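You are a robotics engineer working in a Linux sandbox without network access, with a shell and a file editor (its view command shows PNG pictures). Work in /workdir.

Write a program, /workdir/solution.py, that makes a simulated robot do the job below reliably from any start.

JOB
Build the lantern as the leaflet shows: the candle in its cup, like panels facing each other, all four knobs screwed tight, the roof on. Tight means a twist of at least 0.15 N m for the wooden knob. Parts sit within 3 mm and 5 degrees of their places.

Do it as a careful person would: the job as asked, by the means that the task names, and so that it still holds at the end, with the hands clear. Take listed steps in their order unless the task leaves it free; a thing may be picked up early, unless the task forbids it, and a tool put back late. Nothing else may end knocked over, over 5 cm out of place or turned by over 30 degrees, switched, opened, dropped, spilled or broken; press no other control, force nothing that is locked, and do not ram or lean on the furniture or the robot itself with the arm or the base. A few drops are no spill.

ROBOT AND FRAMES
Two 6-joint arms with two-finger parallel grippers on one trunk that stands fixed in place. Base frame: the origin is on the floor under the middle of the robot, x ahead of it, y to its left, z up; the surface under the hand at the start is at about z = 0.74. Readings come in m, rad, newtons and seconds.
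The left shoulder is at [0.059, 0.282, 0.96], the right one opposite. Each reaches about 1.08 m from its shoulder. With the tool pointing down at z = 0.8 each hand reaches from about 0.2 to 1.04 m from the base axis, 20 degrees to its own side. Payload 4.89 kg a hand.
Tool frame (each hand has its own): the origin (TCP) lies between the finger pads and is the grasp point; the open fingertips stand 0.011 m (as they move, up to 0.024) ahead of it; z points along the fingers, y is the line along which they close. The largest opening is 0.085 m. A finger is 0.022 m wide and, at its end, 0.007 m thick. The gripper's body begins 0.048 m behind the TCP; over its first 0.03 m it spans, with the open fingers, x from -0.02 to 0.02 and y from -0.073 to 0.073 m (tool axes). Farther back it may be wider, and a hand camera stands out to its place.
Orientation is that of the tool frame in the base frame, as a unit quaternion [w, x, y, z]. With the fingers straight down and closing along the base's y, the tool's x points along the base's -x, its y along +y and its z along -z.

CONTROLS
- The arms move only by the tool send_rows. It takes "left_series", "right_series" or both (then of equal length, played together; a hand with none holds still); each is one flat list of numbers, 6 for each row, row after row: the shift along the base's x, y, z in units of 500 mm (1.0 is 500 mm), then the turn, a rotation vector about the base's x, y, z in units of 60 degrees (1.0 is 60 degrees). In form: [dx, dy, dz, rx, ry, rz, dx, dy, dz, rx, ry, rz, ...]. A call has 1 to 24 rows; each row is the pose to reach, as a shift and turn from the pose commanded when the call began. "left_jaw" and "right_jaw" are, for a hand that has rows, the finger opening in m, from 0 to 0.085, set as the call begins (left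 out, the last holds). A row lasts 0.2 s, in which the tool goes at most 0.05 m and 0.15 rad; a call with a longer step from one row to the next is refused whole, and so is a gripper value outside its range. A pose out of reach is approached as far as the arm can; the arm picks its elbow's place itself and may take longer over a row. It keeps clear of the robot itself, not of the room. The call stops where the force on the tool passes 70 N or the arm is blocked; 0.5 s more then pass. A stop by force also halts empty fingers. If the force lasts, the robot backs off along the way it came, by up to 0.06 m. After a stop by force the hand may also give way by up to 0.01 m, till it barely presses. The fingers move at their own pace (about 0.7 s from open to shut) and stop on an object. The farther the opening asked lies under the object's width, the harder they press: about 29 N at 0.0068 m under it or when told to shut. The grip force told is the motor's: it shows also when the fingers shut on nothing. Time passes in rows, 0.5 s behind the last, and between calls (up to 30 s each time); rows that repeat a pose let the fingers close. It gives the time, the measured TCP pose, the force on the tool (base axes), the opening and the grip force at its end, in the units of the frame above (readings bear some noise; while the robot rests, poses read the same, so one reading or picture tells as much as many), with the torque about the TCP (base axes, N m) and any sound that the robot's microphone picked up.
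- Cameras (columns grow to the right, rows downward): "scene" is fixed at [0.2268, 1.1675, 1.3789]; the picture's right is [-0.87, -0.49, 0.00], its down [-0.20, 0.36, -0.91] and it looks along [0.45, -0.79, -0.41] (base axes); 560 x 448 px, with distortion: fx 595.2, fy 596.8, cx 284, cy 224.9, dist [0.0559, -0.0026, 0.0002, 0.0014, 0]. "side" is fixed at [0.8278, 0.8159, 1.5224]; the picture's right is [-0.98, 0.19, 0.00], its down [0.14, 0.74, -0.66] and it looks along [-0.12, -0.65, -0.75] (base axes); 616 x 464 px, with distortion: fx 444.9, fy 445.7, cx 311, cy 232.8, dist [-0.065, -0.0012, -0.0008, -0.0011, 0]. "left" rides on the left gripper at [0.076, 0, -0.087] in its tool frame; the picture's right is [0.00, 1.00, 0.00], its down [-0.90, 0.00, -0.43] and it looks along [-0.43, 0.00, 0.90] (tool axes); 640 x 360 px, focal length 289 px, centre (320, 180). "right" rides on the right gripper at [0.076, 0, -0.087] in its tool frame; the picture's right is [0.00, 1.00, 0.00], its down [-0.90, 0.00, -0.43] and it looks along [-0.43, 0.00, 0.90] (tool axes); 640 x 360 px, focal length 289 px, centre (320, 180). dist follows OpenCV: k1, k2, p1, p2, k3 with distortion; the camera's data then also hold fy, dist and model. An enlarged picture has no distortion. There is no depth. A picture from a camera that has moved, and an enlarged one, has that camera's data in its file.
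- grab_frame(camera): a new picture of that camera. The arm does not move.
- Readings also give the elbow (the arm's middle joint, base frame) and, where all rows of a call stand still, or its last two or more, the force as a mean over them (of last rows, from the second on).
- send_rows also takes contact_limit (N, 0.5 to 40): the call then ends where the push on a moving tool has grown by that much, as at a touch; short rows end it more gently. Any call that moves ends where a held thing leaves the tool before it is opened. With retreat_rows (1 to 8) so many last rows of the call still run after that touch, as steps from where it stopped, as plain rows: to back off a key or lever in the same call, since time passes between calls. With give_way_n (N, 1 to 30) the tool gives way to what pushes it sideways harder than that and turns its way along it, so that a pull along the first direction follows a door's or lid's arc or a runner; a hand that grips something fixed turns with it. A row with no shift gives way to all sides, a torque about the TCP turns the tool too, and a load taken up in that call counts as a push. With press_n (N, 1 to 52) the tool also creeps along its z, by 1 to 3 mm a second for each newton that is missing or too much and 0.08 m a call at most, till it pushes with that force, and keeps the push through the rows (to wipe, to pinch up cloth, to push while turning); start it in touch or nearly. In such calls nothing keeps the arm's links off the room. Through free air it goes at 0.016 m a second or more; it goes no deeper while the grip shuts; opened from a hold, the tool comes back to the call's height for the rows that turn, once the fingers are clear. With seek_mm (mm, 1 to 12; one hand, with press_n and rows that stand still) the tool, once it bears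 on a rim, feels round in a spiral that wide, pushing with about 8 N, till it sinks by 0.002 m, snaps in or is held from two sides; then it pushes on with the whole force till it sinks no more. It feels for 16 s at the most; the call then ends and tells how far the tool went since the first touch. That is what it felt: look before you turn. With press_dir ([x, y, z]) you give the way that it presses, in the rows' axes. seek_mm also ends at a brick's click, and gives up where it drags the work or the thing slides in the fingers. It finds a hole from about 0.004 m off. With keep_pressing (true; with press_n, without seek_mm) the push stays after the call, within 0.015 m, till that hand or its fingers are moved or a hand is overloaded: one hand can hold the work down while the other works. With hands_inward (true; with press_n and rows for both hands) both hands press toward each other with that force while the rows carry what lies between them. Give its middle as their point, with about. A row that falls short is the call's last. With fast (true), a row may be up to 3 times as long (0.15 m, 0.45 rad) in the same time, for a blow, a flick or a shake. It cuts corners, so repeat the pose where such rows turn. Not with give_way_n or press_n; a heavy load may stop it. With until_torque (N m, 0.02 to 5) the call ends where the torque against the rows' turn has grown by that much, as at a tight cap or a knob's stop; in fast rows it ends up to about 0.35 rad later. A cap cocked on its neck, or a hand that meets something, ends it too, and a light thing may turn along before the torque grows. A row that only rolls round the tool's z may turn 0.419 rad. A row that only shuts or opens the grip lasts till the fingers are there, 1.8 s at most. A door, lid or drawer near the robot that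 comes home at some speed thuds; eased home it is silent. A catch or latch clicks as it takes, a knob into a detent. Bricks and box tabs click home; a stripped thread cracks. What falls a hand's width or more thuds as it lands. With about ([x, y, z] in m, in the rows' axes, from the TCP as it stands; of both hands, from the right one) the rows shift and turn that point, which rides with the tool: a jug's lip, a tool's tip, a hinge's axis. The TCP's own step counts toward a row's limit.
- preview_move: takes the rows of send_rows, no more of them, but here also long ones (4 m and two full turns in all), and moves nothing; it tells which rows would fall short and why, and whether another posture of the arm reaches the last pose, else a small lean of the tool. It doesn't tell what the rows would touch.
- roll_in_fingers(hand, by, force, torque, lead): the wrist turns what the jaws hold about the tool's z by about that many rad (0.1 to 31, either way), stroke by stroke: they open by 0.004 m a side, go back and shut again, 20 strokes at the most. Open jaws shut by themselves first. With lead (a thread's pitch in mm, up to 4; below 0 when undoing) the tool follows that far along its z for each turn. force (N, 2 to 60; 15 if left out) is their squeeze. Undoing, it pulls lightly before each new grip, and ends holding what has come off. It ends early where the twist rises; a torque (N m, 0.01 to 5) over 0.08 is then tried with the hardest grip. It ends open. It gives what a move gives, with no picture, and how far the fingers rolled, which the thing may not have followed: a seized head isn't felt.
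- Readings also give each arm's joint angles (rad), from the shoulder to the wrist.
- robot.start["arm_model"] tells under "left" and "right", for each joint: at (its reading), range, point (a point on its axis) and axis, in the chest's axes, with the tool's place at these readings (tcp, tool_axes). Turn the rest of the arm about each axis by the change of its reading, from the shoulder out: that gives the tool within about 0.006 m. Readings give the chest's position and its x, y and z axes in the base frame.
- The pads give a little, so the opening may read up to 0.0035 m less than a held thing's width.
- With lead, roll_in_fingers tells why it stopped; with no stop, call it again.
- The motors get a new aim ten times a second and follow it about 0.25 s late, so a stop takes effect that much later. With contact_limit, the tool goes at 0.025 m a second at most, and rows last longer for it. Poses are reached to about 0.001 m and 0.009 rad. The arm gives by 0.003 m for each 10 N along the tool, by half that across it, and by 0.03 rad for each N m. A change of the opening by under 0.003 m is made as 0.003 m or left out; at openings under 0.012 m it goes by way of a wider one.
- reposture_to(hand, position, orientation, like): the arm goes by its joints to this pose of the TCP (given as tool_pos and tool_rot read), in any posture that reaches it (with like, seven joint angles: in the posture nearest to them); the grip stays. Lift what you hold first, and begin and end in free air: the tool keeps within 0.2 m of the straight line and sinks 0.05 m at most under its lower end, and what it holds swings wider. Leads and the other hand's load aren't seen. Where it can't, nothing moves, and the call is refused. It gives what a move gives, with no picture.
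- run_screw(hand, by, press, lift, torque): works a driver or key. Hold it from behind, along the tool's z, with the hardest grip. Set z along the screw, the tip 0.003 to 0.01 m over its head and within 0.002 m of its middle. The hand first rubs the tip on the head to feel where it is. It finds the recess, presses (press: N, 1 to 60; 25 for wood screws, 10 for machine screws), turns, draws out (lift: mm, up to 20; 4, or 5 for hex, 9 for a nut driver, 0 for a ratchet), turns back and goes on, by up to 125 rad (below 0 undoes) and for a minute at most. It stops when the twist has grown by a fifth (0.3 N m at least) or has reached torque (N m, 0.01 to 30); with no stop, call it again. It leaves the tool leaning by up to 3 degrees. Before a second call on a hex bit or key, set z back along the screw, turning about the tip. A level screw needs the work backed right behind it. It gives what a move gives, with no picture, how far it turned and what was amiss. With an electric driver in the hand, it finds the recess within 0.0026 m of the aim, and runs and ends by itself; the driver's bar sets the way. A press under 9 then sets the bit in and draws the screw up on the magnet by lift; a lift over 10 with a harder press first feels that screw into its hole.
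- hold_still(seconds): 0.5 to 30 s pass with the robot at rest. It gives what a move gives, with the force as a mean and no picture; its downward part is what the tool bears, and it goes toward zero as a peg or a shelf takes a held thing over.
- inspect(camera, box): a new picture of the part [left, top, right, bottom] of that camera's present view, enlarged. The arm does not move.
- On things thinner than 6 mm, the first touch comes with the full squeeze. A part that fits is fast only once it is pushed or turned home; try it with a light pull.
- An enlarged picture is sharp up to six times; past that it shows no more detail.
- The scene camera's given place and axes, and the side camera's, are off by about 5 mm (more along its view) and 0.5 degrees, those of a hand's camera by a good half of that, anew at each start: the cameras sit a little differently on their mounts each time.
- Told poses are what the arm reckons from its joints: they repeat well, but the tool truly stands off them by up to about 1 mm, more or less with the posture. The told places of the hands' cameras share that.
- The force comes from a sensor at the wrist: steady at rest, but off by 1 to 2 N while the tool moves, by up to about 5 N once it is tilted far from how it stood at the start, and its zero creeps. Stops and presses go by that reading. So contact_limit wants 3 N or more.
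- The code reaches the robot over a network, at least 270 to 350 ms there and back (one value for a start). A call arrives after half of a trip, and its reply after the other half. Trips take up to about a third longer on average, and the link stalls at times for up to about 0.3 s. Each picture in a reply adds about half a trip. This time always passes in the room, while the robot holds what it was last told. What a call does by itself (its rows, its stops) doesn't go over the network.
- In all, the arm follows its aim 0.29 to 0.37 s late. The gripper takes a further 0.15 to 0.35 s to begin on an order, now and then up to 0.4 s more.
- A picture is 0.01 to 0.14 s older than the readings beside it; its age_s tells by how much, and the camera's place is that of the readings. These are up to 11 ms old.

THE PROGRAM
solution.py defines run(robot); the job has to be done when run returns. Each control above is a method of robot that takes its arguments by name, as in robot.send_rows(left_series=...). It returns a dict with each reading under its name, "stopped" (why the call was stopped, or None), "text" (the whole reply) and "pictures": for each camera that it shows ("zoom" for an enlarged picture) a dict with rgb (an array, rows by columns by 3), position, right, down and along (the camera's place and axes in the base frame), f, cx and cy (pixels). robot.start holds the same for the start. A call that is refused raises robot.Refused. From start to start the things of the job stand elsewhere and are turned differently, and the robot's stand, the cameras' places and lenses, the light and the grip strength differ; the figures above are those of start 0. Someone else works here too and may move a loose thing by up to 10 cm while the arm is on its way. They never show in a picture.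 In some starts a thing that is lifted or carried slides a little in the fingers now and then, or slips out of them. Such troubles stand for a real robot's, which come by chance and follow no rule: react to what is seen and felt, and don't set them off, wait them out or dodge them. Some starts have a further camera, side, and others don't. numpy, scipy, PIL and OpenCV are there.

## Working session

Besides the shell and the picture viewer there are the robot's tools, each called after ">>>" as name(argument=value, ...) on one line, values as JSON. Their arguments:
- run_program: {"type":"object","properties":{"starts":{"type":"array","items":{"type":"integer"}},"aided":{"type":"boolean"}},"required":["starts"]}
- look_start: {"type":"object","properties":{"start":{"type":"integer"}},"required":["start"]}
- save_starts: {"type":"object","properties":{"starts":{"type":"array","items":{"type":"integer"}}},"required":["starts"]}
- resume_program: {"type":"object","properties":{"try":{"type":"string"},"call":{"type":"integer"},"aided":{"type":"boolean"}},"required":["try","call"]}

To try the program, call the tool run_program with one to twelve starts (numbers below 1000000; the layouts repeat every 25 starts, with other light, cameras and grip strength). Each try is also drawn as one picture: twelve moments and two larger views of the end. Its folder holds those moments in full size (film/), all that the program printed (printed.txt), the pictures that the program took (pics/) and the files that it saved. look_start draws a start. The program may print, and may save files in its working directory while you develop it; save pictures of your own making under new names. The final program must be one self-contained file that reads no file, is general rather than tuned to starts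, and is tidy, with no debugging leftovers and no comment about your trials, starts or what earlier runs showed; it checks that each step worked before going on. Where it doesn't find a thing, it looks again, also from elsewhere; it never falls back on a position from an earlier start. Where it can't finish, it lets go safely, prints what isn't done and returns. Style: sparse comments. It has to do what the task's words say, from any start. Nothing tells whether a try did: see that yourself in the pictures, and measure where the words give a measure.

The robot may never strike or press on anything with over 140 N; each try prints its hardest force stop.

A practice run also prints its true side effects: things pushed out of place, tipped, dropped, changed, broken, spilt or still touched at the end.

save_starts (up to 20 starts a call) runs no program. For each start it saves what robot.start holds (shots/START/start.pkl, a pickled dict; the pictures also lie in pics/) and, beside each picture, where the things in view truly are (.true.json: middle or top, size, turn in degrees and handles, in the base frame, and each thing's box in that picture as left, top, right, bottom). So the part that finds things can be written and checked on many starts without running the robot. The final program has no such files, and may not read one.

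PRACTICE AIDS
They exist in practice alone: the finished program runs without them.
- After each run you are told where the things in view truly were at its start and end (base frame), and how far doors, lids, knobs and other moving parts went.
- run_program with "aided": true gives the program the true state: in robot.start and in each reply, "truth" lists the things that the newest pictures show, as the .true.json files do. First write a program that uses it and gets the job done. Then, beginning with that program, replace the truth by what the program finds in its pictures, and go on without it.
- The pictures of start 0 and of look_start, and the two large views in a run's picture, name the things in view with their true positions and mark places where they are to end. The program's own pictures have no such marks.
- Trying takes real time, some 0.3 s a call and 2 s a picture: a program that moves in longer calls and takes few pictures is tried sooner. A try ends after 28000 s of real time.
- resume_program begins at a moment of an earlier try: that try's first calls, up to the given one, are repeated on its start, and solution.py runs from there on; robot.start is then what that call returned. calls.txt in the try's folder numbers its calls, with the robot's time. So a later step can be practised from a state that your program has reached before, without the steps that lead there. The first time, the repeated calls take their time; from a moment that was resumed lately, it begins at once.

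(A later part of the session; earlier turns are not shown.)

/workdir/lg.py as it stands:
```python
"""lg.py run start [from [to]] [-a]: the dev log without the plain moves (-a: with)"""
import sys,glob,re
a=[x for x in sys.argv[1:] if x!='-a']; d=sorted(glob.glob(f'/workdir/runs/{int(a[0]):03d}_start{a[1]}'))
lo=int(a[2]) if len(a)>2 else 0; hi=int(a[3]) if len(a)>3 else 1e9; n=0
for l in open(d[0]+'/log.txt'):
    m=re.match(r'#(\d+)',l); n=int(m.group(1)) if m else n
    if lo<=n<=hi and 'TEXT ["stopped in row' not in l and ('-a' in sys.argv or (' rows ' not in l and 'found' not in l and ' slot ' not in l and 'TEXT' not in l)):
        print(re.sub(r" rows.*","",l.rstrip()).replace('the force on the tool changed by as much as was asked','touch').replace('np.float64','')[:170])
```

```bash
cd /workdir && python3 sm.py 014; python3 lg.py 14 2 | tail -120
```

```text
014_start1  B B B B B |#95 cup+ |#114 cand g<1.86 -0.07 4.65|0.12 -0.22 0.00> q 0.64 0.64+ |#131 post++ |#151 post++ |#170 post++ |#190 post++ |#210 arch+JJJ |#239 arch+ |#259 cros.+ |#281 cros g<-6.26 -0.21 -1.15|0.17 -3.85 -0.02> q 0.67 0.73+JJJJJ g<19.97 0.05 -4.24|-0.05 10.12 -0.04> q 0.61 0.60.+JJJJJ+JJJJJ g<-2.76 0.09 1.39|0.08 -1.45 -0.21> q 0.35 0.39+JJJJJ
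   !!#369 the crossed panel does not go in g<25.00 -0.05 -5.17|0.10 8.20 -0.20> q 0.46 0.46
014_start2  B B B B B |#93 cup+ |#112 cand+ |#139 post++ |#161 post++ |#180 post++ |#199 post++ |#218 arch....+J |#251 arch+ |#270 cros.+JJJJ |#304 cros+ |#324 top+ |#342 knob g<-0.60 -0.21 4.36|1.04 -1.97 -0.10> q 0.53 0.53 |#364 knob g<-0.33 -0.03 -5.39|0.15 -2.21 -0.09> q 0.55 0.55 |#385 knob |#404 knob |#426 roof+
014_start3 
014_start5  B B B B |#78 cup+ |#97 cand+ |#118 post++ |#138 post++ |#158 post++ |#176 post++ |#196 arch+ |#216 arch+ |#236 cros.+ |#258 cros.+ |#280 top............+ |#323 knob |#345 knob
   !!#354 the lantern is not where it was |#399 knob |#420 knob |#440 knob |#462 roof+
014_start8  B |#53 cup+ |#72 cand+ |#90 post++ |#109 post++ |#129 post++ |#147 post++ |#167 arch....+J |#199 arch...+ c<-0.69 0.55 5.11|0.03 0.02 -0.57> q 0.62 0.64 |#227 cros g<-2.69 -0.08 -0.81|0.02 -0.18 0.06> q 0.85 0.85.+ |#251 cros.+JJJJ |#285 top+ |#304 knob |#326 knob |#347 knob |#367 knob g<-0.95 0.04 3.61|-0.18 -4.23 0.15> q 0.67 0.67 |#379 knob |#399 roof+
014_start12 
#251   lantern (681.2 89.6 740.9|76.9 t0.1) <-0.44 -0.12 0.51|0.03 0.09 -0.00> q 0.66 n 1569
#251   check arched panel <-1.63 0.72 0.62|-0.03 -0.13 -0.18> q 0.64 0.64 n 53
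#251 ===== arched panel cpu 60
#251 plan arched panel left (845.4 265.1 853.6|89.8 t0.0) -> (668.9 36.8 875.2|166.9 t0.1) 0.05
#253   measure arched panel (845.5 265.2 745.6|90.0 t0.0) <0.13 0.05 0.50|-0.00 0.02 0.19> q 0.77 c 0.34 n 99
#255   width 0.0059
#261   grip arched panel <-0.09 0.07 -1.16|-0.06 -0.27 0.00> q 0.65 0.56 n 138
#261   lantern (681.2 90.0 740.8|77.0 t0.0) <0.05 0.35 -0.01|-0.07 -0.01 0.12> q 0.65 n 1373
#261   near <-0.27 0.14 -0.15|0.03 -0.01 0.12> q 0.79 n 180
#263   over <0.32 -0.27 108.82|0.08 -0.24 0.01>
#264   probe [0. 0. 0.] below rim 5.8
#266   lowered <0.44 0.30 0.22|0.07 -0.35 0.01>
#270   lantern (681.6 89.9 740.9|76.9 t0.1) <0.40 -0.04 0.10|0.12 -0.06 -0.07> q 0.65 n 1534
#270   check arched panel <-0.05 0.05 -1.36|0.02 0.13 0.05> q 0.76 0.68 n 48
#270 ===== crossed panel cpu 61
#270 plan crossed panel left (803.1 264.9 853.8|-90.1 t0.1) -> (628.8 101.9 875.4|76.9 t0.1) 0.09
#272   measure crossed panel (803.9 265.4 745.3|89.8 t0.0) <0.66 0.47 0.04|0.00 0.02 -0.07> q 0.69 c 0.26 n 100
#274   width 0.0056
#281   grip crossed panel <0.46 0.03 0.32|-0.03 -0.06 -0.07> q 0.79 0.83 n 138
#281   lantern (682.2 90.1 740.4|76.9 t0.0) <0.57 0.20 -0.53|-0.10 0.05 -0.07> q 0.64 n 1358
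#281   near <-0.18 0.11 0.14|0.01 0.03 -0.02> q 0.82 n 169
#283   over <-0.63 0.04 109.30|0.05 -0.05 -0.00>
#284   probe [0. 0. 0.] below rim -3.3
#285   over <0.81 -0.86 109.40|0.21 -0.07 -0.00>
#286   probe [-1.  0.  0.] below rim 5.9
#288   lowered <-0.23 -0.86 3.40|0.05 -0.05 -0.00>
#291   lowered <0.08 -0.70 3.40|0.03 -0.21 -0.00>
#294   lowered <0.38 -0.70 3.20|0.03 -0.21 -0.00>
#297   lowered <0.78 -0.93 3.10|0.01 -0.38 -0.00>
#300   lowered <0.92 -0.84 1.11|-0.10 -0.61 -0.00>
#304   lantern (682.0 90.1 740.8|76.9 t0.1) <-0.20 -0.08 0.44|0.00 -0.03 0.02> q 0.61 n 1493
#304   check crossed panel <-0.52 -1.64 -1.32|0.11 -0.02 -0.12> q 0.80 0.74 n 55
#304 ===== crossed panel cpu 62
#304 plan crossed panel left (887.7 264.8 853.6|89.8 t0.0) -> (734.6 77.7 875.3|76.9 t0.1) 0.05
#306   measure crossed panel (887.2 264.6 744.8|90.1 t0.0) <-0.56 -0.17 -0.34|0.01 0.03 0.29> q 0.73 c 0.30 n 102
#308   width 0.0059
#314   grip crossed panel <0.35 -0.01 -1.98|0.02 -0.37 -0.11> q 0.87 0.86 n 138
#314   lantern (681.7 90.3 741.0|76.8 t0.0) <-0.30 0.24 0.11|-0.05 0.04 -0.06> q 0.60 n 1292
#314   near <-0.09 0.06 -0.14|0.01 0.03 -0.20> q 0.82 n 177
#317   over <0.68 0.86 108.27|0.43 0.09 0.17>
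#318   probe [0. 0. 0.] below rim 5.4
#320   lowered <0.27 0.22 0.26|0.20 0.20 0.17>
#324   lantern (681.8 90.3 740.9|76.8 t0.1) <0.13 -0.03 -0.10|0.02 -0.04 0.00> q 0.55 n 1360
#324   check crossed panel <-0.55 -0.48 1.03|-0.16 0.05 -0.22> q 0.84 0.66 n 51
#324 ===== top frame cpu 64
#324 plan top frame right (897.5 -165.4 763.6|-116.8 t0.0) -> (629.1 102.6 898.0|-103.2 t0.1) 0.34
#327   measure top frame (946.3 -189.5 740.1|63.3 t0.0) <0.61 0.20 1.62|0.04 0.03 0.14> q 0.73 c 0.99 n 279
#329   width 0.042
#334   grip top frame <-0.51 -0.10 -0.40|-0.04 0.03 -0.08> q 0.66 0.66 n 208
#334   lantern (682.1 88.4 740.3|76.7 t0.0) <0.22 -1.87 -0.59|0.02 0.08 -0.08> q 0.59 n 338
#334   near <0.29 -0.19 0.04|0.00 0.00 -0.03> q 0.44 n 16
#335   over <0.17 0.68 21.15|0.12 -0.24 0.03>
#336   probe [0. 0. 0.] below rim 5.7
#338   lowered <-0.02 -0.31 0.47|-0.04 -0.22 0.12>
#342   lantern (682.2 88.0 740.6|77.0 t0.2) <0.12 -0.42 0.36|0.18 0.04 0.21> q 0.50 n 558
#342   check top frame <-0.12 -0.39 0.11|-0.16 0.17 -0.19> q 0.67 0.35 n 275
#342 ===== knob cpu 65
#342 plan knob right (664.1 -397.7 767.8|-132.4 t0.0) -> (617.4 46.9 912.1|-148.0 t0.2) 0.01
#344   measure knob (665.4 -397.8 740.2|1.3 t0.0) <1.29 -0.12 -0.08|0.00 -0.00 -1.34> q 0.56 c 0.95 n 149
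#346   width 0.0248
#351   grip knob <-0.60 -0.21 4.36|1.04 -1.97 -0.10> q 0.53 0.53 n 119
#351   lantern (682.0 88.6 739.8|76.9 t0.2) <-0.21 0.63 -0.81|-0.02 0.02 -0.03> q 0.58 n 938
#351   near <0.04 0.15 -0.07|0.01 -0.09 -0.28> q 0.68 n 68
#357   lowered <0.10 0.27 0.11|-0.20 -0.03 0.40>
#358 R (617.4 48.2 919.6|61.8 t1.5) w37.4 F[0.3, -0.2, -0.4] T[0.04, 0.01, 0.0] roll <-1.21 -0.01 4.64|-4.70 0.28 -149.71>
#359 R (617.1 48.0 917.3|61.3 t1.3) w37.4 F[0.0, -0.6, -0.5] T[0.09, -0.02, 0.0] roll <-1.15 0.16 2.32|-3.60 0.93 -150.14>
#360 R (616.6 47.9 917.6|159.8 t1.3) w37.4 F[-0.1, -0.8, -0.7] T[0.13, -0.04, 0.0] STOP[the twist at the wrist rose to the torque asked for] roll <-0.63 0.02 2.61|-0.80 -
#364   lantern (680.8 87.9 739.7|76.8 t0.2) <-1.21 -0.73 -0.07|-0.11 0.09 -0.09> q 0.57 n 1104
#364   check knob <-0.08 -0.19 1.08|-0.22 -0.10 -7.85> q 0.71 0.72 n 159
#364 ===== knob cpu 67
#364 plan knob right (766.8 -256.8 767.1|170.6 t0.0) -> (640.9 152.7 911.4|-148.2 t0.2) 0.01
#366   measure knob (767.5 -257.2 739.8|34.3 t0.0) <0.70 -0.42 0.26|0.00 -0.01 -1.28> q 0.67 c 0.94 n 149
#368   width 0.0248
#373   grip knob <-0.33 -0.03 -5.39|0.15 -2.21 -0.09> q 0.55 0.55 n 95
#373   lantern (680.4 87.0 740.3|76.8 t0.3) <-0.33 -0.86 0.51|-0.15 0.09 -0.05> q 0.55 n 975
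#373   near <0.08 0.03 0.02|0.00 0.00 -0.02> q 0.43 n 14
#378   lowered <-0.23 0.73 0.34|0.45 -0.17 0.01>
#379 R (640.5 152.2 909.0|60.7 t1.7) w38.1 F[0.1, -0.4, -0.6] T[0.06, 0.02, -0.02] roll <-1.36 -0.55 2.67|-4.31 -0.87 -150.92>
#380 R (640.6 153.0 907.4|60.5 t1.2) w38.1 F[0.0, -0.3, -0.7] T[0.06, -0.04, -0.03] roll <-1.05 0.32 1.06|-3.52 -0.81 -151.10>
#381 R (640.1 152.9 908.2|161.4 t1.6) w38.1 F[-0.1, -0.3, -0.1] T[0.05, -0.04, -0.01] STOP[the twist at the wrist rose to the torque asked for] roll <-0.64 0.70 1.84|0.30
#385   lantern (679.8 87.4 740.5|77.1 t0.3) <-0.67 0.38 0.28|0.04 0.04 0.35> q 0.53 n 1081
#385   check knob <-0.11 -0.06 0.33|-0.11 -0.15 -6.61> q 0.70 0.70 n 150
#385 ===== knob cpu 68
#385 plan knob right (782.4 -118.8 766.9|176.6 t0.0) -> (721.3 22.8 911.9|-147.9 t0.3) 0.01
#387   measure knob (783.2 -119.1 739.6|-2.2 t0.0) <0.73 -0.36 0.19|-0.00 -0.01 1.20> q 0.65 c 0.94 n 149
#389   width 0.0248
#394   grip knob <0.77 -0.09 -1.19|0.10 -0.00 0.16> q 0.64 0.63 n 111
#394   lantern (679.5 87.9 740.2|77.1 t0.3) <-0.23 0.53 -0.37|0.06 0.03 -0.03> q 0.58 n 1082
#394   near <-0.28 -0.17 0.00|0.03 -0.01 -0.10> q 0.43 n 16
#397   lowered <0.19 0.21 0.59|0.06 0.04 -0.12>
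#398 R (721.8 23.5 914.2|52.1 t0.3) w38.1 F[-0.1, -0.5, -0.1] T[0.08, -0.07, 0.0] roll <1.25 1.04 4.19|-0.23 0.65 -160.06>
#399 R (721.5 23.0 913.0|51.8 t0.3) w38.1 F[0.0, -1.0, 0.0] T[0.17, -0.06, -0.02] roll <0.86 0.49 2.99|-0.54 0.57 -160.32>
#400 R (721.4 23.2 914.8|159.0 t0.4) w37.4 F[0.2, -0.6, -0.5] T[0.1, -0.01, -0.02] STOP[the twist at the wrist rose to the torque asked for] roll <0.20 0.49 4.79|-0.03 0.
#404   lantern (680.0 87.3 740.1|77.0 t0.3) <0.43 -0.62 -0.02|0.01 -0.06 -0.12> q 0.56 n 1217
#404   check knob <-0.01 -0.21 0.95|-0.25 -0.18 -8.48> q 0.62 0.62 n 159
#404 ===== knob cpu 70
#404 plan knob right (956.9 -478.0 766.4|-173.7 t0.0) -> (745.6 127.8 911.4|-148.0 t0.3) 0.33
#406   measure knob (957.8 -476.6 739.4|6.8 t0.0) <0.90 1.34 0.46|0.00 -0.01 0.53> q 0.65 c 0.98 n 149
#408   width 0.0248
#413   grip knob <0.27 -0.23 -0.77|0.25 -0.58 0.49> q 0.57 0.57 n 114
#413   lantern (679.9 86.6 740.8|77.0 t0.3) <-0.08 -0.71 0.65|-0.17 -0.04 0.02> q 0.52 n 758
#413   near <0.20 -0.02 0.02|0.00 0.00 -0.03> q 0.50 n 14
#419   lowered <0.03 0.54 -0.39|0.11 -0.34 0.05>
#420 R (744.8 128.2 915.2|62.8 t0.2) w38.1 F[0.2, -0.3, -0.3] T[0.05, 0.0, 0.0] roll <-1.14 0.51 3.21|-1.36 -0.75 -149.69>
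#421 R (745.3 129.1 913.5|62.8 t0.6) w38.1 F[0.4, -0.2, -0.4] T[0.08, 0.02, -0.02] roll <-0.49 1.17 1.51|-1.15 -1.49 -149.69>
#422 R (745.6 129.4 912.4|158.4 t0.5) w38.1 F[0.1, -0.3, -0.3] T[0.07, -0.03, -0.01] STOP[the twist at the wrist rose to the torque asked for] roll <0.28 1.34 0.41|-0.56 
#426   lantern (679.8 87.2 740.9|77.3 t0.2) <-0.05 0.57 0.06|0.01 -0.04 0.28> q 0.51 n 889
#426   check knob <-0.01 0.05 0.33|0.03 -0.05 -9.61> q 0.71 0.71 n 159
#426 ===== roof cpu 72
#426 plan roof right (898.4 -364.4 805.4|178.7 t0.0) -> (680.5 87.7 945.0|167.3 t0.2) 0.02
#428   measure roof (898.3 -364.1 738.7|-1.2 t0.0) <-0.16 0.37 0.39|0.00 -0.00 0.08> q 0.50 c 0.73 n 201
#430   width 0.0217
#435   grip roof <0.37 0.04 -1.32|-0.15 -0.04 -0.31> q 0.87 0.87 n 146
#435   lantern (680.1 87.6 740.3|77.3 t0.1) <0.30 0.46 -0.53|0.09 -0.14 -0.01> q 0.63 n 706
#435   near <-0.24 -0.27 -0.64|0.01 0.02 -0.12> q 0.83 n 72
#438   over <0.96 -0.11 9.00|0.08 0.11 0.05>
#439   probe [0. 0. 0.] below rim 6.2
#440   lowered <-0.11 0.28 -0.01|0.07 -0.00 0.05>
#444   lantern (680.1 87.5 740.4|77.3 t0.1) <0.02 -0.14 0.04|0.02 0.00 -0.01> q 0.56 n 870
#444   check roof <-0.54 -0.62 -0.83|0.04 0.24 -0.19> q 0.75 0.75 n 171
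```

```bash
cd /workdir && cp -r src src_014b && (timeout 560 python3 dev/mock.py 0 1 2 3 4 5 6 7 8 9 10 11 12 > /tmp/m1.txt 2>&1 & timeout 560 python3 dev/mock.py 13 14 15 16 17 18 19 20 21 22 23 24 > /tmp/m2.txt 2>&1; wait); cat /tmp/m1.txt /tmp/m2.txt; cat dev/common.py
```

```text
0 ok cpu 10 rows 1351 base (732.1 34.7 740.0|-71.0 t0.0) str 0.1 pulls 3 blk [] staged ['knob'] maxcost 1.1
1 ok cpu 10 rows 1439 base (739.7 -16.9 740.0|-122.0 t0.0) str 0.1 pulls 3 blk ['cup'] staged ['cup', 'knob'] maxcost 3.35
2 ok cpu 8 rows 1331 base (688.5 79.5 740.0|169.8 t0.0) str 0.1 pulls 3 blk [] staged [] maxcost 0.42
3 ok cpu 5 rows 1170 base (733.3 12.5 740.0|142.0 t0.0) str 0.0 pulls 1 blk [] staged [] maxcost 1.26
4 ok cpu 7 rows 1378 base (693.3 85.4 740.0|-77.6 t0.0) str 0.3 pulls 1 blk ['top frame'] staged ['top frame', 'knob'] maxcost 0.39
5 ok cpu 8 rows 1320 base (723.8 -5.8 740.0|-19.5 t0.0) str 0.0 pulls 2 blk ['cup'] staged ['cup'] maxcost 0.72
6 ok cpu 6 rows 1218 base (700.6 -46.9 740.0|-29.2 t0.0) str 0.0 pulls 2 blk [] staged [] maxcost 3.56
7 ok cpu 11 rows 1395 base (703.8 -50.4 740.0|-26.1 t0.0) str 0.0 pulls 3 blk ['cup'] staged ['cup', 'knob'] maxcost 2.93
8 ok cpu 5 rows 1224 base (705.2 -56.5 740.0|142.1 t0.0) str 0.0 pulls 1 blk [] staged ['knob'] maxcost 1.14
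9 ok cpu 5 rows 1253 base (730.5 20.8 740.0|-126.8 t0.0) str 0.0 pulls 1 blk [] staged ['knob'] maxcost 2.4
10 ok cpu 4 rows 1208 base (697.0 -32.0 740.0|178.0 t0.0) str 0.0 pulls 0 blk [] staged ['knob'] maxcost 0.18
11 ok cpu 9 rows 1303 base (724.5 14.6 740.0|-44.0 t0.0) str 0.0 pulls 3 blk [] staged ['knob', 'knob'] maxcost 1.01
12 ok cpu 11 rows 1391 base (723.1 -4.5 740.0|-92.2 t0.0) str 0.0 pulls 3 blk ['knob'] staged ['knob', 'cup'] maxcost 0.82
13 ok cpu 3 rows 1126 base (688.0 37.0 740.0|168.0 t0.0) str 0.0 pulls 0 blk [] staged [] maxcost 0.37
14 ok cpu 8 rows 1334 base (735.2 2.5 740.0|73.9 t0.0) str 0.0 pulls 2 blk [] staged ['cup'] maxcost 1.92
15 ok cpu 10 rows 1346 base (722.2 38.0 740.0|-168.4 t0.0) str 0.0 pulls 3 blk ['cup'] staged ['cup'] maxcost 0.09
16 ok cpu 12 rows 1381 base (736.4 20.0 740.0|-135.7 t0.0) str 0.0 pulls 3 blk ['candle', 'knob'] staged ['knob'] maxcost 0.39
17 ok cpu 7 rows 1324 base (727.5 11.4 740.0|108.7 t0.0) str 0.0 pulls 2 blk [] staged ['knob'] maxcost 0.37
18 ok cpu 12 rows 1462 base (740.0 1.0 740.0|151.1 t0.0) str 0.0 pulls 3 blk ['knob', 'knob'] staged ['knob', 'knob'] maxcost 0.38
19 ok cpu 5 rows 1240 base (716.2 40.3 740.0|-98.5 t0.0) str 0.0 pulls 1 blk [] staged ['knob'] maxcost 1.63
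20 ok cpu 5 rows 1223 base (697.4 50.2 740.0|179.0 t0.0) str 0.0 pulls 1 blk [] staged [] maxcost 0.73
21 ok cpu 7 rows 1276 base (727.9 9.4 740.0|65.0 t0.0) str 0.0 pulls 2 blk [] staged ['knob'] maxcost 0.2
22 ok cpu 8 rows 1363 base (726.4 0.6 740.0|172.7 t0.0) str 0.0 pulls 2 blk [] staged ['cup'] maxcost 1.51
23 ok cpu 9 rows 1340 base (728.8 16.5 740.0|170.9 t0.0) str 0.0 pulls 2 blk ['cup'] staged ['cup'] maxcost 1.07
24 ok cpu 10 rows 1390 base (693.8 -73.6 740.0|-131.8 t0.0) str 0.0 pulls 3 blk ['candle'] staged ['knob'] maxcost 3.12
import glob,json,pickle,time,sys
def dbg(*a): pass
dbg_draw=dbg_save=dbg
for _f in sorted(glob.glob('/workdir/src/*.py')): exec(compile(open(_f).read(),_f,'exec'))
np.set_printoptions(precision=2,suppress=True,linewidth=170)
def loadpic(f):
    c=json.load(open(f.replace('.png','.json'))); c['rgb']=cv2.imread(f)[:,:,::-1].copy(); return c
def at(x,y,yaw,z=0.74): return pose((x,y,z),(0,0,yaw*DEG))
def draw(v,items,im=None):
    im=v.rgb.copy() if im is None else im
    for sh,T in items:
        P,_=visible_outline(v,sh,T,[])
        for p in v.project(apply(T,P)): cv2.circle(im,tuple(np.round(p*16).astype(int)),10,(255,0,0),-1,cv2.LINE_AA,4)
    return im
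def sheet(ims,out,cols=3,scale=1):
    ims=[cv2.resize(i,(640,360)) if i.shape[:2]!=(360,640) else i for i in ims]
    while len(ims)%cols: ims.append(ims[0]*0)
    W=np.vstack([np.hstack(ims[i:i+cols]) for i in range(0,len(ims),cols)])[:,:,::-1]
    cv2.imwrite(out,cv2.resize(W,None,fx=scale,fy=scale,interpolation=cv2.INTER_AREA))
def callpics(run):
    """call number -> picture file"""
    calls=[l.split() for l in open(f'/workdir/runs/{run}/calls.txt') if l[0].isdigit()]
    ns=[int(c[0]) for c in calls if c[-1] in('grab_frame','inspect')]
    fs=sorted((f for f in glob.glob(f'/workdir/runs/{run}/pics/*.png') if not f.split('/')[-1].startswith('000')),key=lambda f:int(f.split('/')[-1].split('_')[0]))
    assert len(ns)==len(fs),(len(ns),len(fs))
    return dict(zip(ns,fs))
def mounts(run): return dict(zip(HANDS,pickle.load(open(sorted(glob.glob(f'/workdir/runs/{run}/state*'))[0],'rb'))['mounts']))
```

```bash
cd /workdir && python3 lg.py 14 1 205 312 -a | cut -c1-175 | grep -v TEXT
```

```text
#205 L (802.2 4.4 869.2|150.1 t22.8) w24.0 F[-0.8, 0.1, 6.0] T[0.04, 0.13, -0.01]
#205   probe [0. 0. 0.] below rim 3.6
#206 L (802.5 4.0 868.9|150.0 t23.2) w24.0 F[-1.0, -0.3, 12.2] T[0.05, 0.08, -0.01]
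#206   lowered <0.60 -0.86 0.14|-0.41 -0.10 0.12>
#207 L (802.4 4.0 868.9|150.0 t23.3) w33.2 F[0.2, -0.4, 1.0] T[0.04, 0.12, 0.0]
#208 L (802.0 5.2 911.9|150.0 t23.3) w33.2 F[-0.1, 0.1, 0.4] T[-0.04, 0.07, -0.05]
#210   lantern (730.7 -17.5 740.7|59.6 t0.1) <-0.34 0.41 0.58|0.04 0.05 -0.19> q 0.68 n 968
#210   check post <0.55 -0.21 -0.25|-0.06 -0.08 0.41> q 0.72 0.63 n 315
#210 ===== arched panel cpu 69
#210 plan arched panel left (811.6 114.6 854.8|90.3 t0.0) -> (703.5 -64.2 875.2|149.6 t0.1) 0.04
#211 L (811.1 114.8 901.0|90.2 t0.3) w22.4 F[-0.1, 0.5, 0.2] T[-0.13, 0.02, 0.02]
#212   measure arched panel (812.4 115.3 746.1|90.0 t0.1) <0.72 0.65 -0.18|0.00 -0.01 -0.33> q 0.73 c 0.54 n 85
#213 L (811.9 114.6 855.8|90.2 t0.1) w22.4 F[0.3, 0.2, 0.3] T[-0.08, 0.07, 0.02]
#214 L (811.9 114.6 855.7|89.7 t0.1) w6.0 F[0.2, 0.0, 0.7] T[-0.06, 0.04, 0.03]
#214   width 0.006
#215 L (811.5 114.7 881.0|89.7 t0.1) w6.0 F[-0.1, 0.0, -0.1] T[-0.07, 0.02, 0.01]
#216 L (704.6 -64.0 1008.2|149.5 t0.6) w6.0 F[0.0, 0.0, 0.0] T[-0.06, 0.02, 0.03]
#217 L (704.3 -64.2 1008.1|149.9 t0.3) w6.0 F[0.2, 0.3, -0.3] T[-0.09, 0.07, 0.03]
#220   grip arched panel <-0.14 0.00 2.11|0.02 0.19 -0.01> q 0.65 0.62 n 134
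#220   lantern (730.7 -17.6 741.3|59.8 t0.1) <-0.00 -0.06 0.60|0.08 -0.09 0.15> q 0.67 n 1386
#220   near <0.27 0.11 -0.28|-0.01 0.01 0.09> q 0.86 n 151
#221 L (704.2 -64.2 1007.9|149.9 t0.5) w6.0 F[0.2, 0.3, -0.1] T[-0.08, 0.06, 0.04]
#222 L (704.5 -64.4 1008.3|149.9 t0.3) w6.0 F[-0.1, 0.0, 0.0] T[-0.05, 0.02, 0.01]
#223 L (704.2 -64.4 988.0|149.9 t0.3) w6.0 F[-0.5, 0.6, 3.4] T[-0.12, -0.04, 0.02]
#223   over <0.07 0.52 109.37|0.20 0.14 0.04>
#224 L (703.5 -65.0 977.9|149.9 t0.3) w6.0 F[-0.2, 0.4, 0.3] T[-0.1, 0.0, 0.03]
#224   probe [0. 0. 0.] below rim 6.7
#225 L (703.1 -65.0 882.8|149.9 t0.3) w6.0 F[0.2, 0.4, 0.9] T[-0.14, 0.02, 0.04]
#226 L (703.6 -65.1 882.5|149.9 t0.3) w6.0 F[0.1, 0.5, 1.1] T[-0.14, 0.0, 0.03] STOP[stopped in row 7 (left hand): touch; the commanded pose now lies on the row's line, a
#226   lowered <-0.75 -0.13 3.87|0.23 0.25 0.04>
#227 L (703.6 -64.6 884.1|150.0 t0.4) w6.0 F[0.0, 0.3, -0.1] T[-0.1, 0.03, 0.02]
#228 L (703.5 -64.5 882.4|149.9 t0.3) w6.0 F[0.0, 0.5, 1.3] T[-0.11, 0.06, 0.03]
#229 L (703.7 -64.7 882.4|149.9 t0.3) w6.0 F[0.3, 0.5, 1.4] T[-0.18, -0.02, 0.04] STOP[stopped in row 8 (left hand): touch; the commanded pose now lies on the row's line,
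#229   lowered <-0.43 0.22 3.77|0.20 0.14 0.04>
#230 L (703.6 -64.6 883.9|149.9 t0.4) w6.0 F[-0.1, 0.3, 0.0] T[-0.12, 0.0, 0.02]
#231 L (703.7 -64.6 882.6|149.9 t0.3) w6.0 F[-0.4, 0.7, 1.1] T[-0.14, -0.01, 0.04]
#232 L (703.6 -65.1 881.9|149.9 t0.2) w6.0 F[-2.7, 2.3, 14.5] T[-0.08, 0.08, 0.05]
#232   lowered <-0.32 -0.24 3.27|0.17 0.03 0.04>
#233 L (703.5 -64.9 881.9|149.9 t0.3) w6.0 F[0.7, 0.2, 10.8] T[-0.14, -0.02, 0.05]
#234 L (703.5 -64.9 881.9|149.9 t0.3) w6.0 F[0.7, 0.0, 11.2] T[-0.1, 0.0, 0.05]
#235 L (703.3 -64.4 876.2|149.9 t0.2) w6.0 F[1.4, -0.3, 13.1] T[-0.13, 0.0, 0.04]
#235   lowered <-0.46 0.18 -2.43|0.03 -0.06 0.04>
#236 L (703.1 -64.4 876.1|149.9 t0.2) w14.8 F[0.2, 0.2, 0.3] T[-0.09, 0.05, 0.04]
#237 L (703.0 -63.9 919.0|149.9 t0.5) w14.8 F[0.0, 0.5, -0.1] T[-0.13, 0.01, 0.02]
#239   lantern (731.4 -17.4 740.9|59.8 t0.1) <0.67 0.16 -0.43|-0.07 -0.13 0.03> q 0.61 n 1516
#239   check arched panel <-1.14 0.60 -0.00|0.01 0.03 0.17> q 0.72 0.65 n 55
#239 ===== arched panel cpu 70
#239 plan arched panel left (896.5 116.4 854.2|90.3 t7.5) -> (756.9 30.1 875.3|149.8 t7.6) 0.19
#240 L (896.0 116.5 901.4|90.3 t7.5) w22.0 F[0.1, 0.3, -0.3] T[-0.1, 0.02, 0.02]
#241   measure arched panel (896.3 115.1 746.1|90.1 t0.1) <-0.38 0.31 0.23|0.00 0.02 -0.24> q 0.75 c 0.44 n 108
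#242 L (896.2 116.1 854.9|90.3 t7.5) w22.0 F[-0.1, 0.0, 0.2] T[-0.04, 0.0, 0.04]
#243 L (896.1 116.0 854.9|90.1 t7.4) w6.0 F[-0.1, 0.4, 0.1] T[-0.09, 0.03, 0.02]
#243   width 0.006
#244 L (895.6 116.1 880.1|90.1 t7.4) w6.0 F[0.1, 0.3, -0.6] T[-0.11, 0.05, 0.01]
#245 L (756.9 29.9 1007.7|149.7 t7.7) w6.0 F[-0.1, -0.1, 0.1] T[-0.02, 0.03, 0.02]
#246 L (756.9 30.0 1007.6|149.6 t7.7) w6.0 F[0.0, -0.1, 0.1] T[-0.01, 0.06, 0.02]
#249   grip arched panel <-0.63 -0.03 -1.02|-0.01 -0.37 0.05> q 0.67 0.60 n 134
#249   lantern (730.9 -17.2 741.1|59.9 t0.1) <-0.47 0.24 0.25|0.06 0.11 0.10> q 0.72 n 1359
#249   near <0.05 -0.13 -0.23|-0.03 -0.02 -0.05> q 0.79 n 238
#250 L (757.7 30.1 1007.4|149.6 t7.0) w6.0 F[0.2, 0.4, 0.6] T[-0.09, 0.05, 0.01]
#251 L (757.7 30.1 1007.5|149.7 t7.2) w6.0 F[-0.1, 0.4, 0.7] T[-0.09, 0.01, 0.01]
#252 L (757.3 28.9 983.3|149.6 t7.4) w6.0 F[0.0, 0.3, 0.3] T[-0.08, 0.05, 0.02]
#252   over <0.42 -1.32 108.62|-0.23 -0.28 -0.32>
#253 L (756.5 30.6 974.9|149.6 t7.4) w6.0 F[0.1, 0.3, 0.4] T[-0.08, 0.07, 0.04]
#253   probe [0. 0. 0.] below rim 5.8
#254 L (757.1 30.7 878.3|149.6 t7.4) w6.0 F[-0.1, 0.5, 0.3] T[-0.12, 0.05, 0.01]
#255 L (757.3 30.4 874.7|149.6 t7.4) w6.0 F[-1.1, 1.0, 8.3] T[-0.05, 0.18, 0.03]
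#255   lowered <0.42 0.18 0.02|-0.23 -0.28 -0.32>
#256 L (757.3 30.5 874.6|149.6 t7.5) w14.8 F[-0.1, 0.3, 0.6] T[-0.07, 0.05, 0.04]
#257 L (757.0 30.5 920.1|149.6 t7.5) w14.8 F[0.0, 0.3, 0.4] T[-0.07, 0.06, 0.02]
#259   lantern (730.9 -17.3 741.3|59.8 t0.1) <0.05 -0.08 0.19|-0.02 0.03 -0.06> q 0.64 n 1680
#259   check arched panel <-0.59 0.98 0.22|-0.08 -0.12 -0.14> q 0.73 0.69 n 51
#259 ===== crossed panel cpu 72
#259 plan crossed panel left (853.7 115.1 855.0|89.8 t0.1) -> (684.2 9.8 875.8|-120.2 t0.1) 0.08
#260 L (853.2 115.0 902.9|89.7 t0.3) w22.0 F[0.4, 0.5, 0.2] T[-0.12, 0.09, 0.03]
#261   measure crossed panel (854.6 114.9 746.0|90.1 t0.1) <0.76 -0.21 -0.56|0.01 -0.00 0.27> q 0.70 c 0.20 n 86
#262 L (853.8 114.7 854.5|90.3 t0.3) w22.0 F[-0.1, 0.1, 0.1] T[-0.06, 0.0, 0.02]
#263 L (853.8 114.8 854.4|90.2 t0.3) w6.0 F[0.0, 0.2, 0.3] T[-0.09, 0.02, 0.02]
#263   width 0.006
#264 L (853.9 115.2 880.1|90.3 t0.3) w6.0 F[0.1, 0.1, -0.3] T[-0.08, 0.03, 0.02]
#265 L (734.3 28.9 1021.8|-157.7 t0.3) w6.0 F[0.3, 0.3, 0.0] T[-0.09, 0.08, 0.02]
#266 L (684.2 9.6 1007.7|-120.2 t0.4) w6.0 F[0.3, 0.1, -0.2] T[-0.06, 0.08, 0.05]
#267 L (684.3 9.7 1007.6|-120.2 t0.3) w5.6 F[0.1, 0.2, -0.1] T[-0.08, 0.05, 0.05]
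#270   grip crossed panel <-0.47 -0.04 -0.77|0.02 -0.23 0.04> q 0.86 0.86 n 133
#270   lantern (731.6 -18.4 741.5|59.7 t0.0) <0.68 -1.13 0.17|-0.05 -0.05 -0.17> q 0.64 n 1299
#270   near <-0.26 -0.21 -0.12|-0.00 -0.02 0.12> q 0.89 n 142
#271 L (683.7 9.0 984.7|-120.2 t0.4) w5.6 F[-0.1, 0.2, 0.5] T[-0.08, 0.02, 0.03]
#271   over <-0.35 0.30 109.75|0.02 -0.27 0.03>
#272 L (683.4 8.6 979.4|-120.2 t0.4) w5.6 F[0.0, 0.4, -0.5] T[-0.11, 0.04, 0.03] STOP[stopped in row 10 (left hand): touch; the commanded pose now lies on the row's line,
#272   probe [0. 0. 0.] below rim 1.5
#273 L (683.6 8.4 983.4|-120.2 t0.4) w5.6 F[0.1, 0.2, -0.1] T[-0.08, 0.03, 0.02]
#274 L (684.1 9.6 984.2|-120.2 t0.3) w5.6 F[0.1, 0.1, -0.3] T[-0.06, 0.04, 0.02]
#274   over <-0.25 0.98 109.25|0.07 -0.11 0.03>
#275 L (684.6 9.1 975.7|-120.2 t0.3) w5.6 F[0.3, 0.3, 0.1] T[-0.07, 0.1, 0.04]
#275   probe [-1.  0.  0.] below rim 5.2
#276 L (685.3 9.3 877.9|-120.3 t0.5) w5.6 F[-0.7, -1.1, 0.8] T[-0.23, 0.16, 0.03]
#277 L (686.3 9.6 874.2|-120.3 t0.4) w6.0 F[0.3, 2.0, 7.6] T[-0.14, 0.12, 0.03]
#277   lowered <2.06 0.80 -0.75|-0.03 -0.17 -0.07>
#278 L (686.2 9.7 874.2|-120.3 t0.5) w14.8 F[-0.1, 0.2, 0.5] T[-0.06, 0.0, 0.05]
#279 L (685.2 9.5 921.2|-120.1 t0.4) w14.8 F[0.3, 0.2, -0.3] T[-0.08, 0.06, 0.02]
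#281   lantern (731.9 -18.3 741.0|59.6 t0.1) <0.28 0.09 -0.47|0.06 -0.01 -0.00> q 0.60 n 1407
#281   check crossed panel <0.75 0.43 -0.12|-0.05 0.02 0.35> q 0.89 0.61 n 51
#281 ===== crossed panel cpu 73
#281 plan crossed panel left (937.7 120.2 855.0|-90.0 t22.5) -> (780.9 -41.7 874.5|-120.4 t22.4) 1.28
#282 L (937.3 120.6 902.7|-89.9 t22.5) w22.0 F[-0.6, 0.3, 0.1] T[-0.07, -0.02, 0.07]
#283   measure crossed panel (938.0 113.1 747.8|89.8 t0.1) <0.21 -2.29 0.31|0.00 -0.00 -0.21> q 0.72 c 0.32 n 68
#284 L (938.3 117.9 855.5|-90.4 t22.5) w22.0 F[-0.5, 0.3, -0.1] T[-0.09, -0.03, 0.08]
#285 L (938.3 118.0 855.4|-90.4 t22.5) w6.0 F[-0.2, 0.2, 0.1] T[-0.06, 0.02, 0.06]
#285   width 0.006
#286 L (938.4 118.1 880.8|-90.4 t22.5) w6.0 F[-0.4, 0.5, -0.7] T[-0.12, -0.01, 0.05]
#287 L (780.2 -41.2 1006.5|-120.4 t22.2) w6.0 F[-0.2, 0.3, -0.7] T[-0.1, 0.0, 0.07]
#288 L (780.2 -41.2 1006.3|-120.2 t22.1) w6.0 F[-0.6, 0.1, -0.6] T[-0.08, -0.04, 0.09]
#291   grip crossed panel <-6.26 -0.21 -1.15|0.17 -3.85 -0.02> q 0.67 0.73 n 71
#291   lantern (732.3 -18.6 741.5|59.7 t0.1) <0.43 -0.30 0.49|-0.06 -0.02 0.01> q 0.61 n 834
#291   near <-0.63 0.61 -0.15|0.00 -0.02 0.34> q 0.83 n 62
#292 L (780.7 -41.5 1006.1|-120.3 t26.0) w6.0 F[-1.1, 0.7, -0.7] T[-0.14, -0.08, 0.14]
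#293 L (780.7 -41.4 1006.1|-120.3 t26.0) w6.0 F[-0.7, 0.7, -0.6] T[-0.14, -0.05, 0.12]
#294 L (781.1 -40.7 985.7|-120.4 t26.1) w6.0 F[-0.6, 1.5, -0.9] T[-0.01, -0.13, 0.11]
#294   over <0.43 -0.26 109.50|0.10 -0.29 -0.27>
#295 L (780.9 -39.7 978.3|-120.5 t26.7) w6.0 F[0.4, 1.9, 5.0] T[-0.21, -0.01, 0.1]
#295   probe [0. 0. 0.] below rim 3.8
#296 L (781.9 -37.6 976.2|-120.6 t26.6) w6.0 F[-0.3, 1.6, -1.1] T[-0.03, -0.13, 0.12] STOP[stopped in row 3 (left hand): touch; the commanded pose now lies on the row's l
#296   lowered <1.41 1.67 100.06|-0.52 -0.39 -0.28>
#297 L (782.0 -37.5 978.5|-120.6 t26.7) w6.0 F[-0.4, 0.8, -1.1] T[-0.08, -0.07, 0.08]
#298 L (782.0 -37.8 971.0|-120.6 t26.5) w5.6 F[0.3, 1.9, -1.1] T[0.03, -0.1, 0.1] STOP[stopped in row 4 (left hand): touch; the commanded pose now lies on the row's line,
#298   lowered <1.70 1.57 94.85|-0.46 -0.49 -0.27>
#299 L (781.8 -37.7 973.8|-120.6 t26.6) w5.6 F[0.0, 1.4, -0.7] T[-0.12, -0.05, 0.11]
#300 L (783.2 -35.0 961.3|-120.5 t26.3) w6.0 F[0.2, 2.6, -0.4] T[0.0, -0.11, 0.11] STOP[stopped in row 5 (left hand): touch; the commanded pose now lies on the row's line
#300   lowered <2.96 4.70 85.13|-0.29 -0.51 -0.18>
#301 L (782.7 -35.8 962.4|-120.6 t26.6) w6.0 F[0.3, 1.9, -1.5] T[-0.03, -0.11, 0.13]
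#302 L (784.4 -32.8 959.1|-120.8 t26.9) w6.0 F[0.3, 2.3, -0.8] T[0.04, -0.09, 0.06] STOP[stopped in row 4 (left hand): touch; the commanded pose now lies on the row's lin
#302   lowered <3.88 5.67 83.01|-0.94 -0.38 -0.34>
#303 L (784.9 -33.4 961.3|-120.8 t27.0) w6.0 F[-0.3, 1.6, -1.3] T[-0.07, -0.09, 0.12]
#304 L (787.1 -29.8 957.0|-120.9 t27.5) w6.0 F[0.6, 3.3, 0.2] T[0.03, -0.03, 0.07] STOP[stopped in row 4 (left hand): touch; the commanded pose now lies on the row's line
#304   lowered <6.82 7.32 80.99|-1.65 -0.49 -0.17>
#305 L (786.9 -30.1 959.4|-120.9 t27.6) w6.0 F[0.1, 1.1, -1.0] T[-0.01, -0.05, 0.1]
#306 L (786.9 -30.3 1008.2|-120.9 t27.8) w6.0 F[-0.6, 0.4, -1.1] T[-0.15, -0.03, 0.11]
#307 L (781.3 -40.8 1007.8|-120.3 t26.0) w6.0 F[-0.5, 0.9, -0.7] T[-0.19, -0.02, 0.09]
#308 L (781.5 -40.7 1007.9|-120.3 t26.0) w6.0 F[-0.7, 0.9, -0.8] T[-0.19, -0.05, 0.1]
#311   grip crossed panel <19.97 0.05 -4.24|-0.05 10.12 -0.04> q 0.61 0.60 n 66
#311   lantern (732.1 -18.6 741.3|59.5 t0.1) <-0.21 -0.06 -0.16|0.01 -0.01 -0.14> q 0.60 n 684
#311   near <-0.19 0.52 -0.09|-0.01 -0.01 0.13> q 0.84 n 36
#312 L (782.4 -41.0 1008.0|-120.3 t17.2) w6.0 F[-0.3, 0.9, -0.8] T[-0.17, 0.01, 0.06]
```

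```bash
cd /workdir && grep -h " check " runs/014_start*/log.txt | awk '{$1="";print}' | sort | cut -c1-90 | awk 'NR%2==0' | head -50; python3 lg.py 14 5 280 292; python3 lg.py 14 5 345 356
```

```text
 check arched panel <-0.59 0.98 0.22|-0.08 -0.12 -0.14> q 0.73 0.69 n 51
 check arched panel <-1.09 1.12 -0.13|-0.15 0.09 0.04> q 0.75 0.64 n 81
 check arched panel <-1.63 0.72 0.62|-0.03 -0.13 -0.18> q 0.64 0.64 n 53
 check arched panel <1.51 -0.13 -1.06|0.04 0.14 0.06> q 0.66 0.62 n 57
 check candle <0.95 -1.14 2.16|-0.10 0.01 0.01> q 0.61 0.62 n 68
 check candle <1.59 -0.08 1.68|-0.07 0.13 -0.01> q 0.61 0.39 n 68
 check crossed panel <-0.52 -1.64 -1.32|0.11 -0.02 -0.12> q 0.80 0.74 n 55
 check crossed panel <0.08 -1.88 -1.94|0.18 -0.04 0.16> q 0.84 0.69 n 57
 check crossed panel <0.73 0.07 -1.88|-0.14 0.12 0.33> q 0.87 0.65 n 51
 check cup <0.40 -0.55 0.97|0.01 -0.16 -0.12> q 0.86 0.86 n 106
 check cup <0.48 0.10 1.16|-0.04 -0.14 -0.24> q 0.88 0.88 n 106
 check knob <-0.01 -0.21 0.95|-0.25 -0.18 -8.48> q 0.62 0.62 n 159
 check knob <-0.06 -0.32 0.09|-0.07 -0.08 -12.11> q 0.76 0.76 n 154
 check knob <-0.11 -0.06 0.33|-0.11 -0.15 -6.61> q 0.70 0.70 n 150
 check knob <-0.26 -0.11 0.01|0.05 0.02 -11.90> q 0.73 0.73 n 159
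 check knob <-0.64 -0.28 0.19|0.08 -0.02 -6.38> q 0.71 0.71 n 150
 check knob <-1.03 -0.87 1.06|0.13 -0.18 -7.78> q 0.65 0.66 n 150
 check post <-0.01 -0.06 -0.10|-0.02 0.12 0.21> q 0.66 0.56 n 327
 check post <-0.28 0.11 0.32|-0.10 -0.01 0.14> q 0.85 0.71 n 327
 check post <-0.39 -0.08 0.14|0.00 -0.02 -0.40> q 0.72 0.59 n 319
 check post <-0.68 0.10 0.75|0.00 0.07 -0.02> q 0.70 0.58 n 322
 check post <0.07 -0.15 -0.79|-0.02 0.01 0.19> q 0.80 0.69 n 323
 check post <0.09 -0.21 -0.41|-0.07 -0.02 0.42> q 0.70 0.61 n 323
 check post <0.21 -0.36 0.28|-0.16 -0.03 -0.21> q 0.72 0.57 n 326
 check post <0.26 -0.12 -0.29|-0.07 0.02 0.69> q 0.73 0.63 n 324
 check roof <-0.54 -0.62 -0.83|0.04 0.24 -0.19> q 0.75 0.75 n 171
 check roof <1.56 0.64 -1.38|0.01 0.05 -0.27> q 0.74 0.36 n 187
 check top frame <0.11 0.13 0.08|0.00 -0.13 -0.04> q 0.65 0.35 n 239
#280   lantern (714.0 -25.0 741.1|-15.5 t0.1) <0.08 -0.03 0.64|0.01 -0.02 0.08> q 0.59 n 1360
#280   check crossed panel <-0.02 -0.85 -0.26|0.04 -0.00 -0.37> q 0.88 0.72 n 50
#280 ===== top frame cpu 57
#280 plan top frame right (915.7 -392.0 765.3|-173.1 t0.1) -> (699.3 -77.1 896.9|164.5 t0.1) 0.02
#283   measure top frame (908.6 -337.6 741.9|6.8 t0.2) <-0.76 0.76 0.34|-0.07 -0.08 -0.03> q 0.75 c 0.95 n 260
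#285   width 0.042
#290   grip top frame <0.97 0.12 0.28|0.19 -0.01 0.21> q 0.65 0.65 n 180
#290   lantern (716.3 -24.0 740.1|-15.4 t0.0) <2.30 0.97 -1.03|-0.05 0.07 0.08> q 0.60 n 295
#290   near <-0.13 0.54 0.02|-0.02 -0.01 0.22> q 0.73 n 15
#292   over <-0.22 -0.25 20.39|-0.26 0.00 -0.05>
#345   lantern (714.6 -25.2 741.6|-15.7 t0.2) <-0.07 0.57 -0.11|-0.07 -0.05 0.08> q 0.49 n 960
#345   check knob <-0.77 -0.20 0.64|0.17 -0.24 22.96> q 0.66 0.66 n 159
#345 ===== knob cpu 60
#345 plan knob right (801.9 -465.6 770.0|158.4 t0.0) -> (781.0 12.8 913.1|-150.7 t0.2) 0.01
#347   measure knob (801.3 -465.1 742.1|22.5 t0.0) <-0.59 0.49 -0.37|0.00 -0.01 -0.93> q 0.67 c 0.92 n 149
#349   width 0.0248
#354   grip knob <1.27 -0.03 -0.12|0.05 0.25 -0.03> q 0.69 0.68 n 111
#354   lantern (714.8 -24.2 741.0|-15.7 t0.2) <0.17 0.98 -0.59|-0.01 0.03 -0.01> q 0.34 n 642
#354 SETBACK the lantern is not where it was
#356   grip knob <-0.12 0.08 0.13|-0.17 0.05 0.02> q 0.66 0.63 n 113
```

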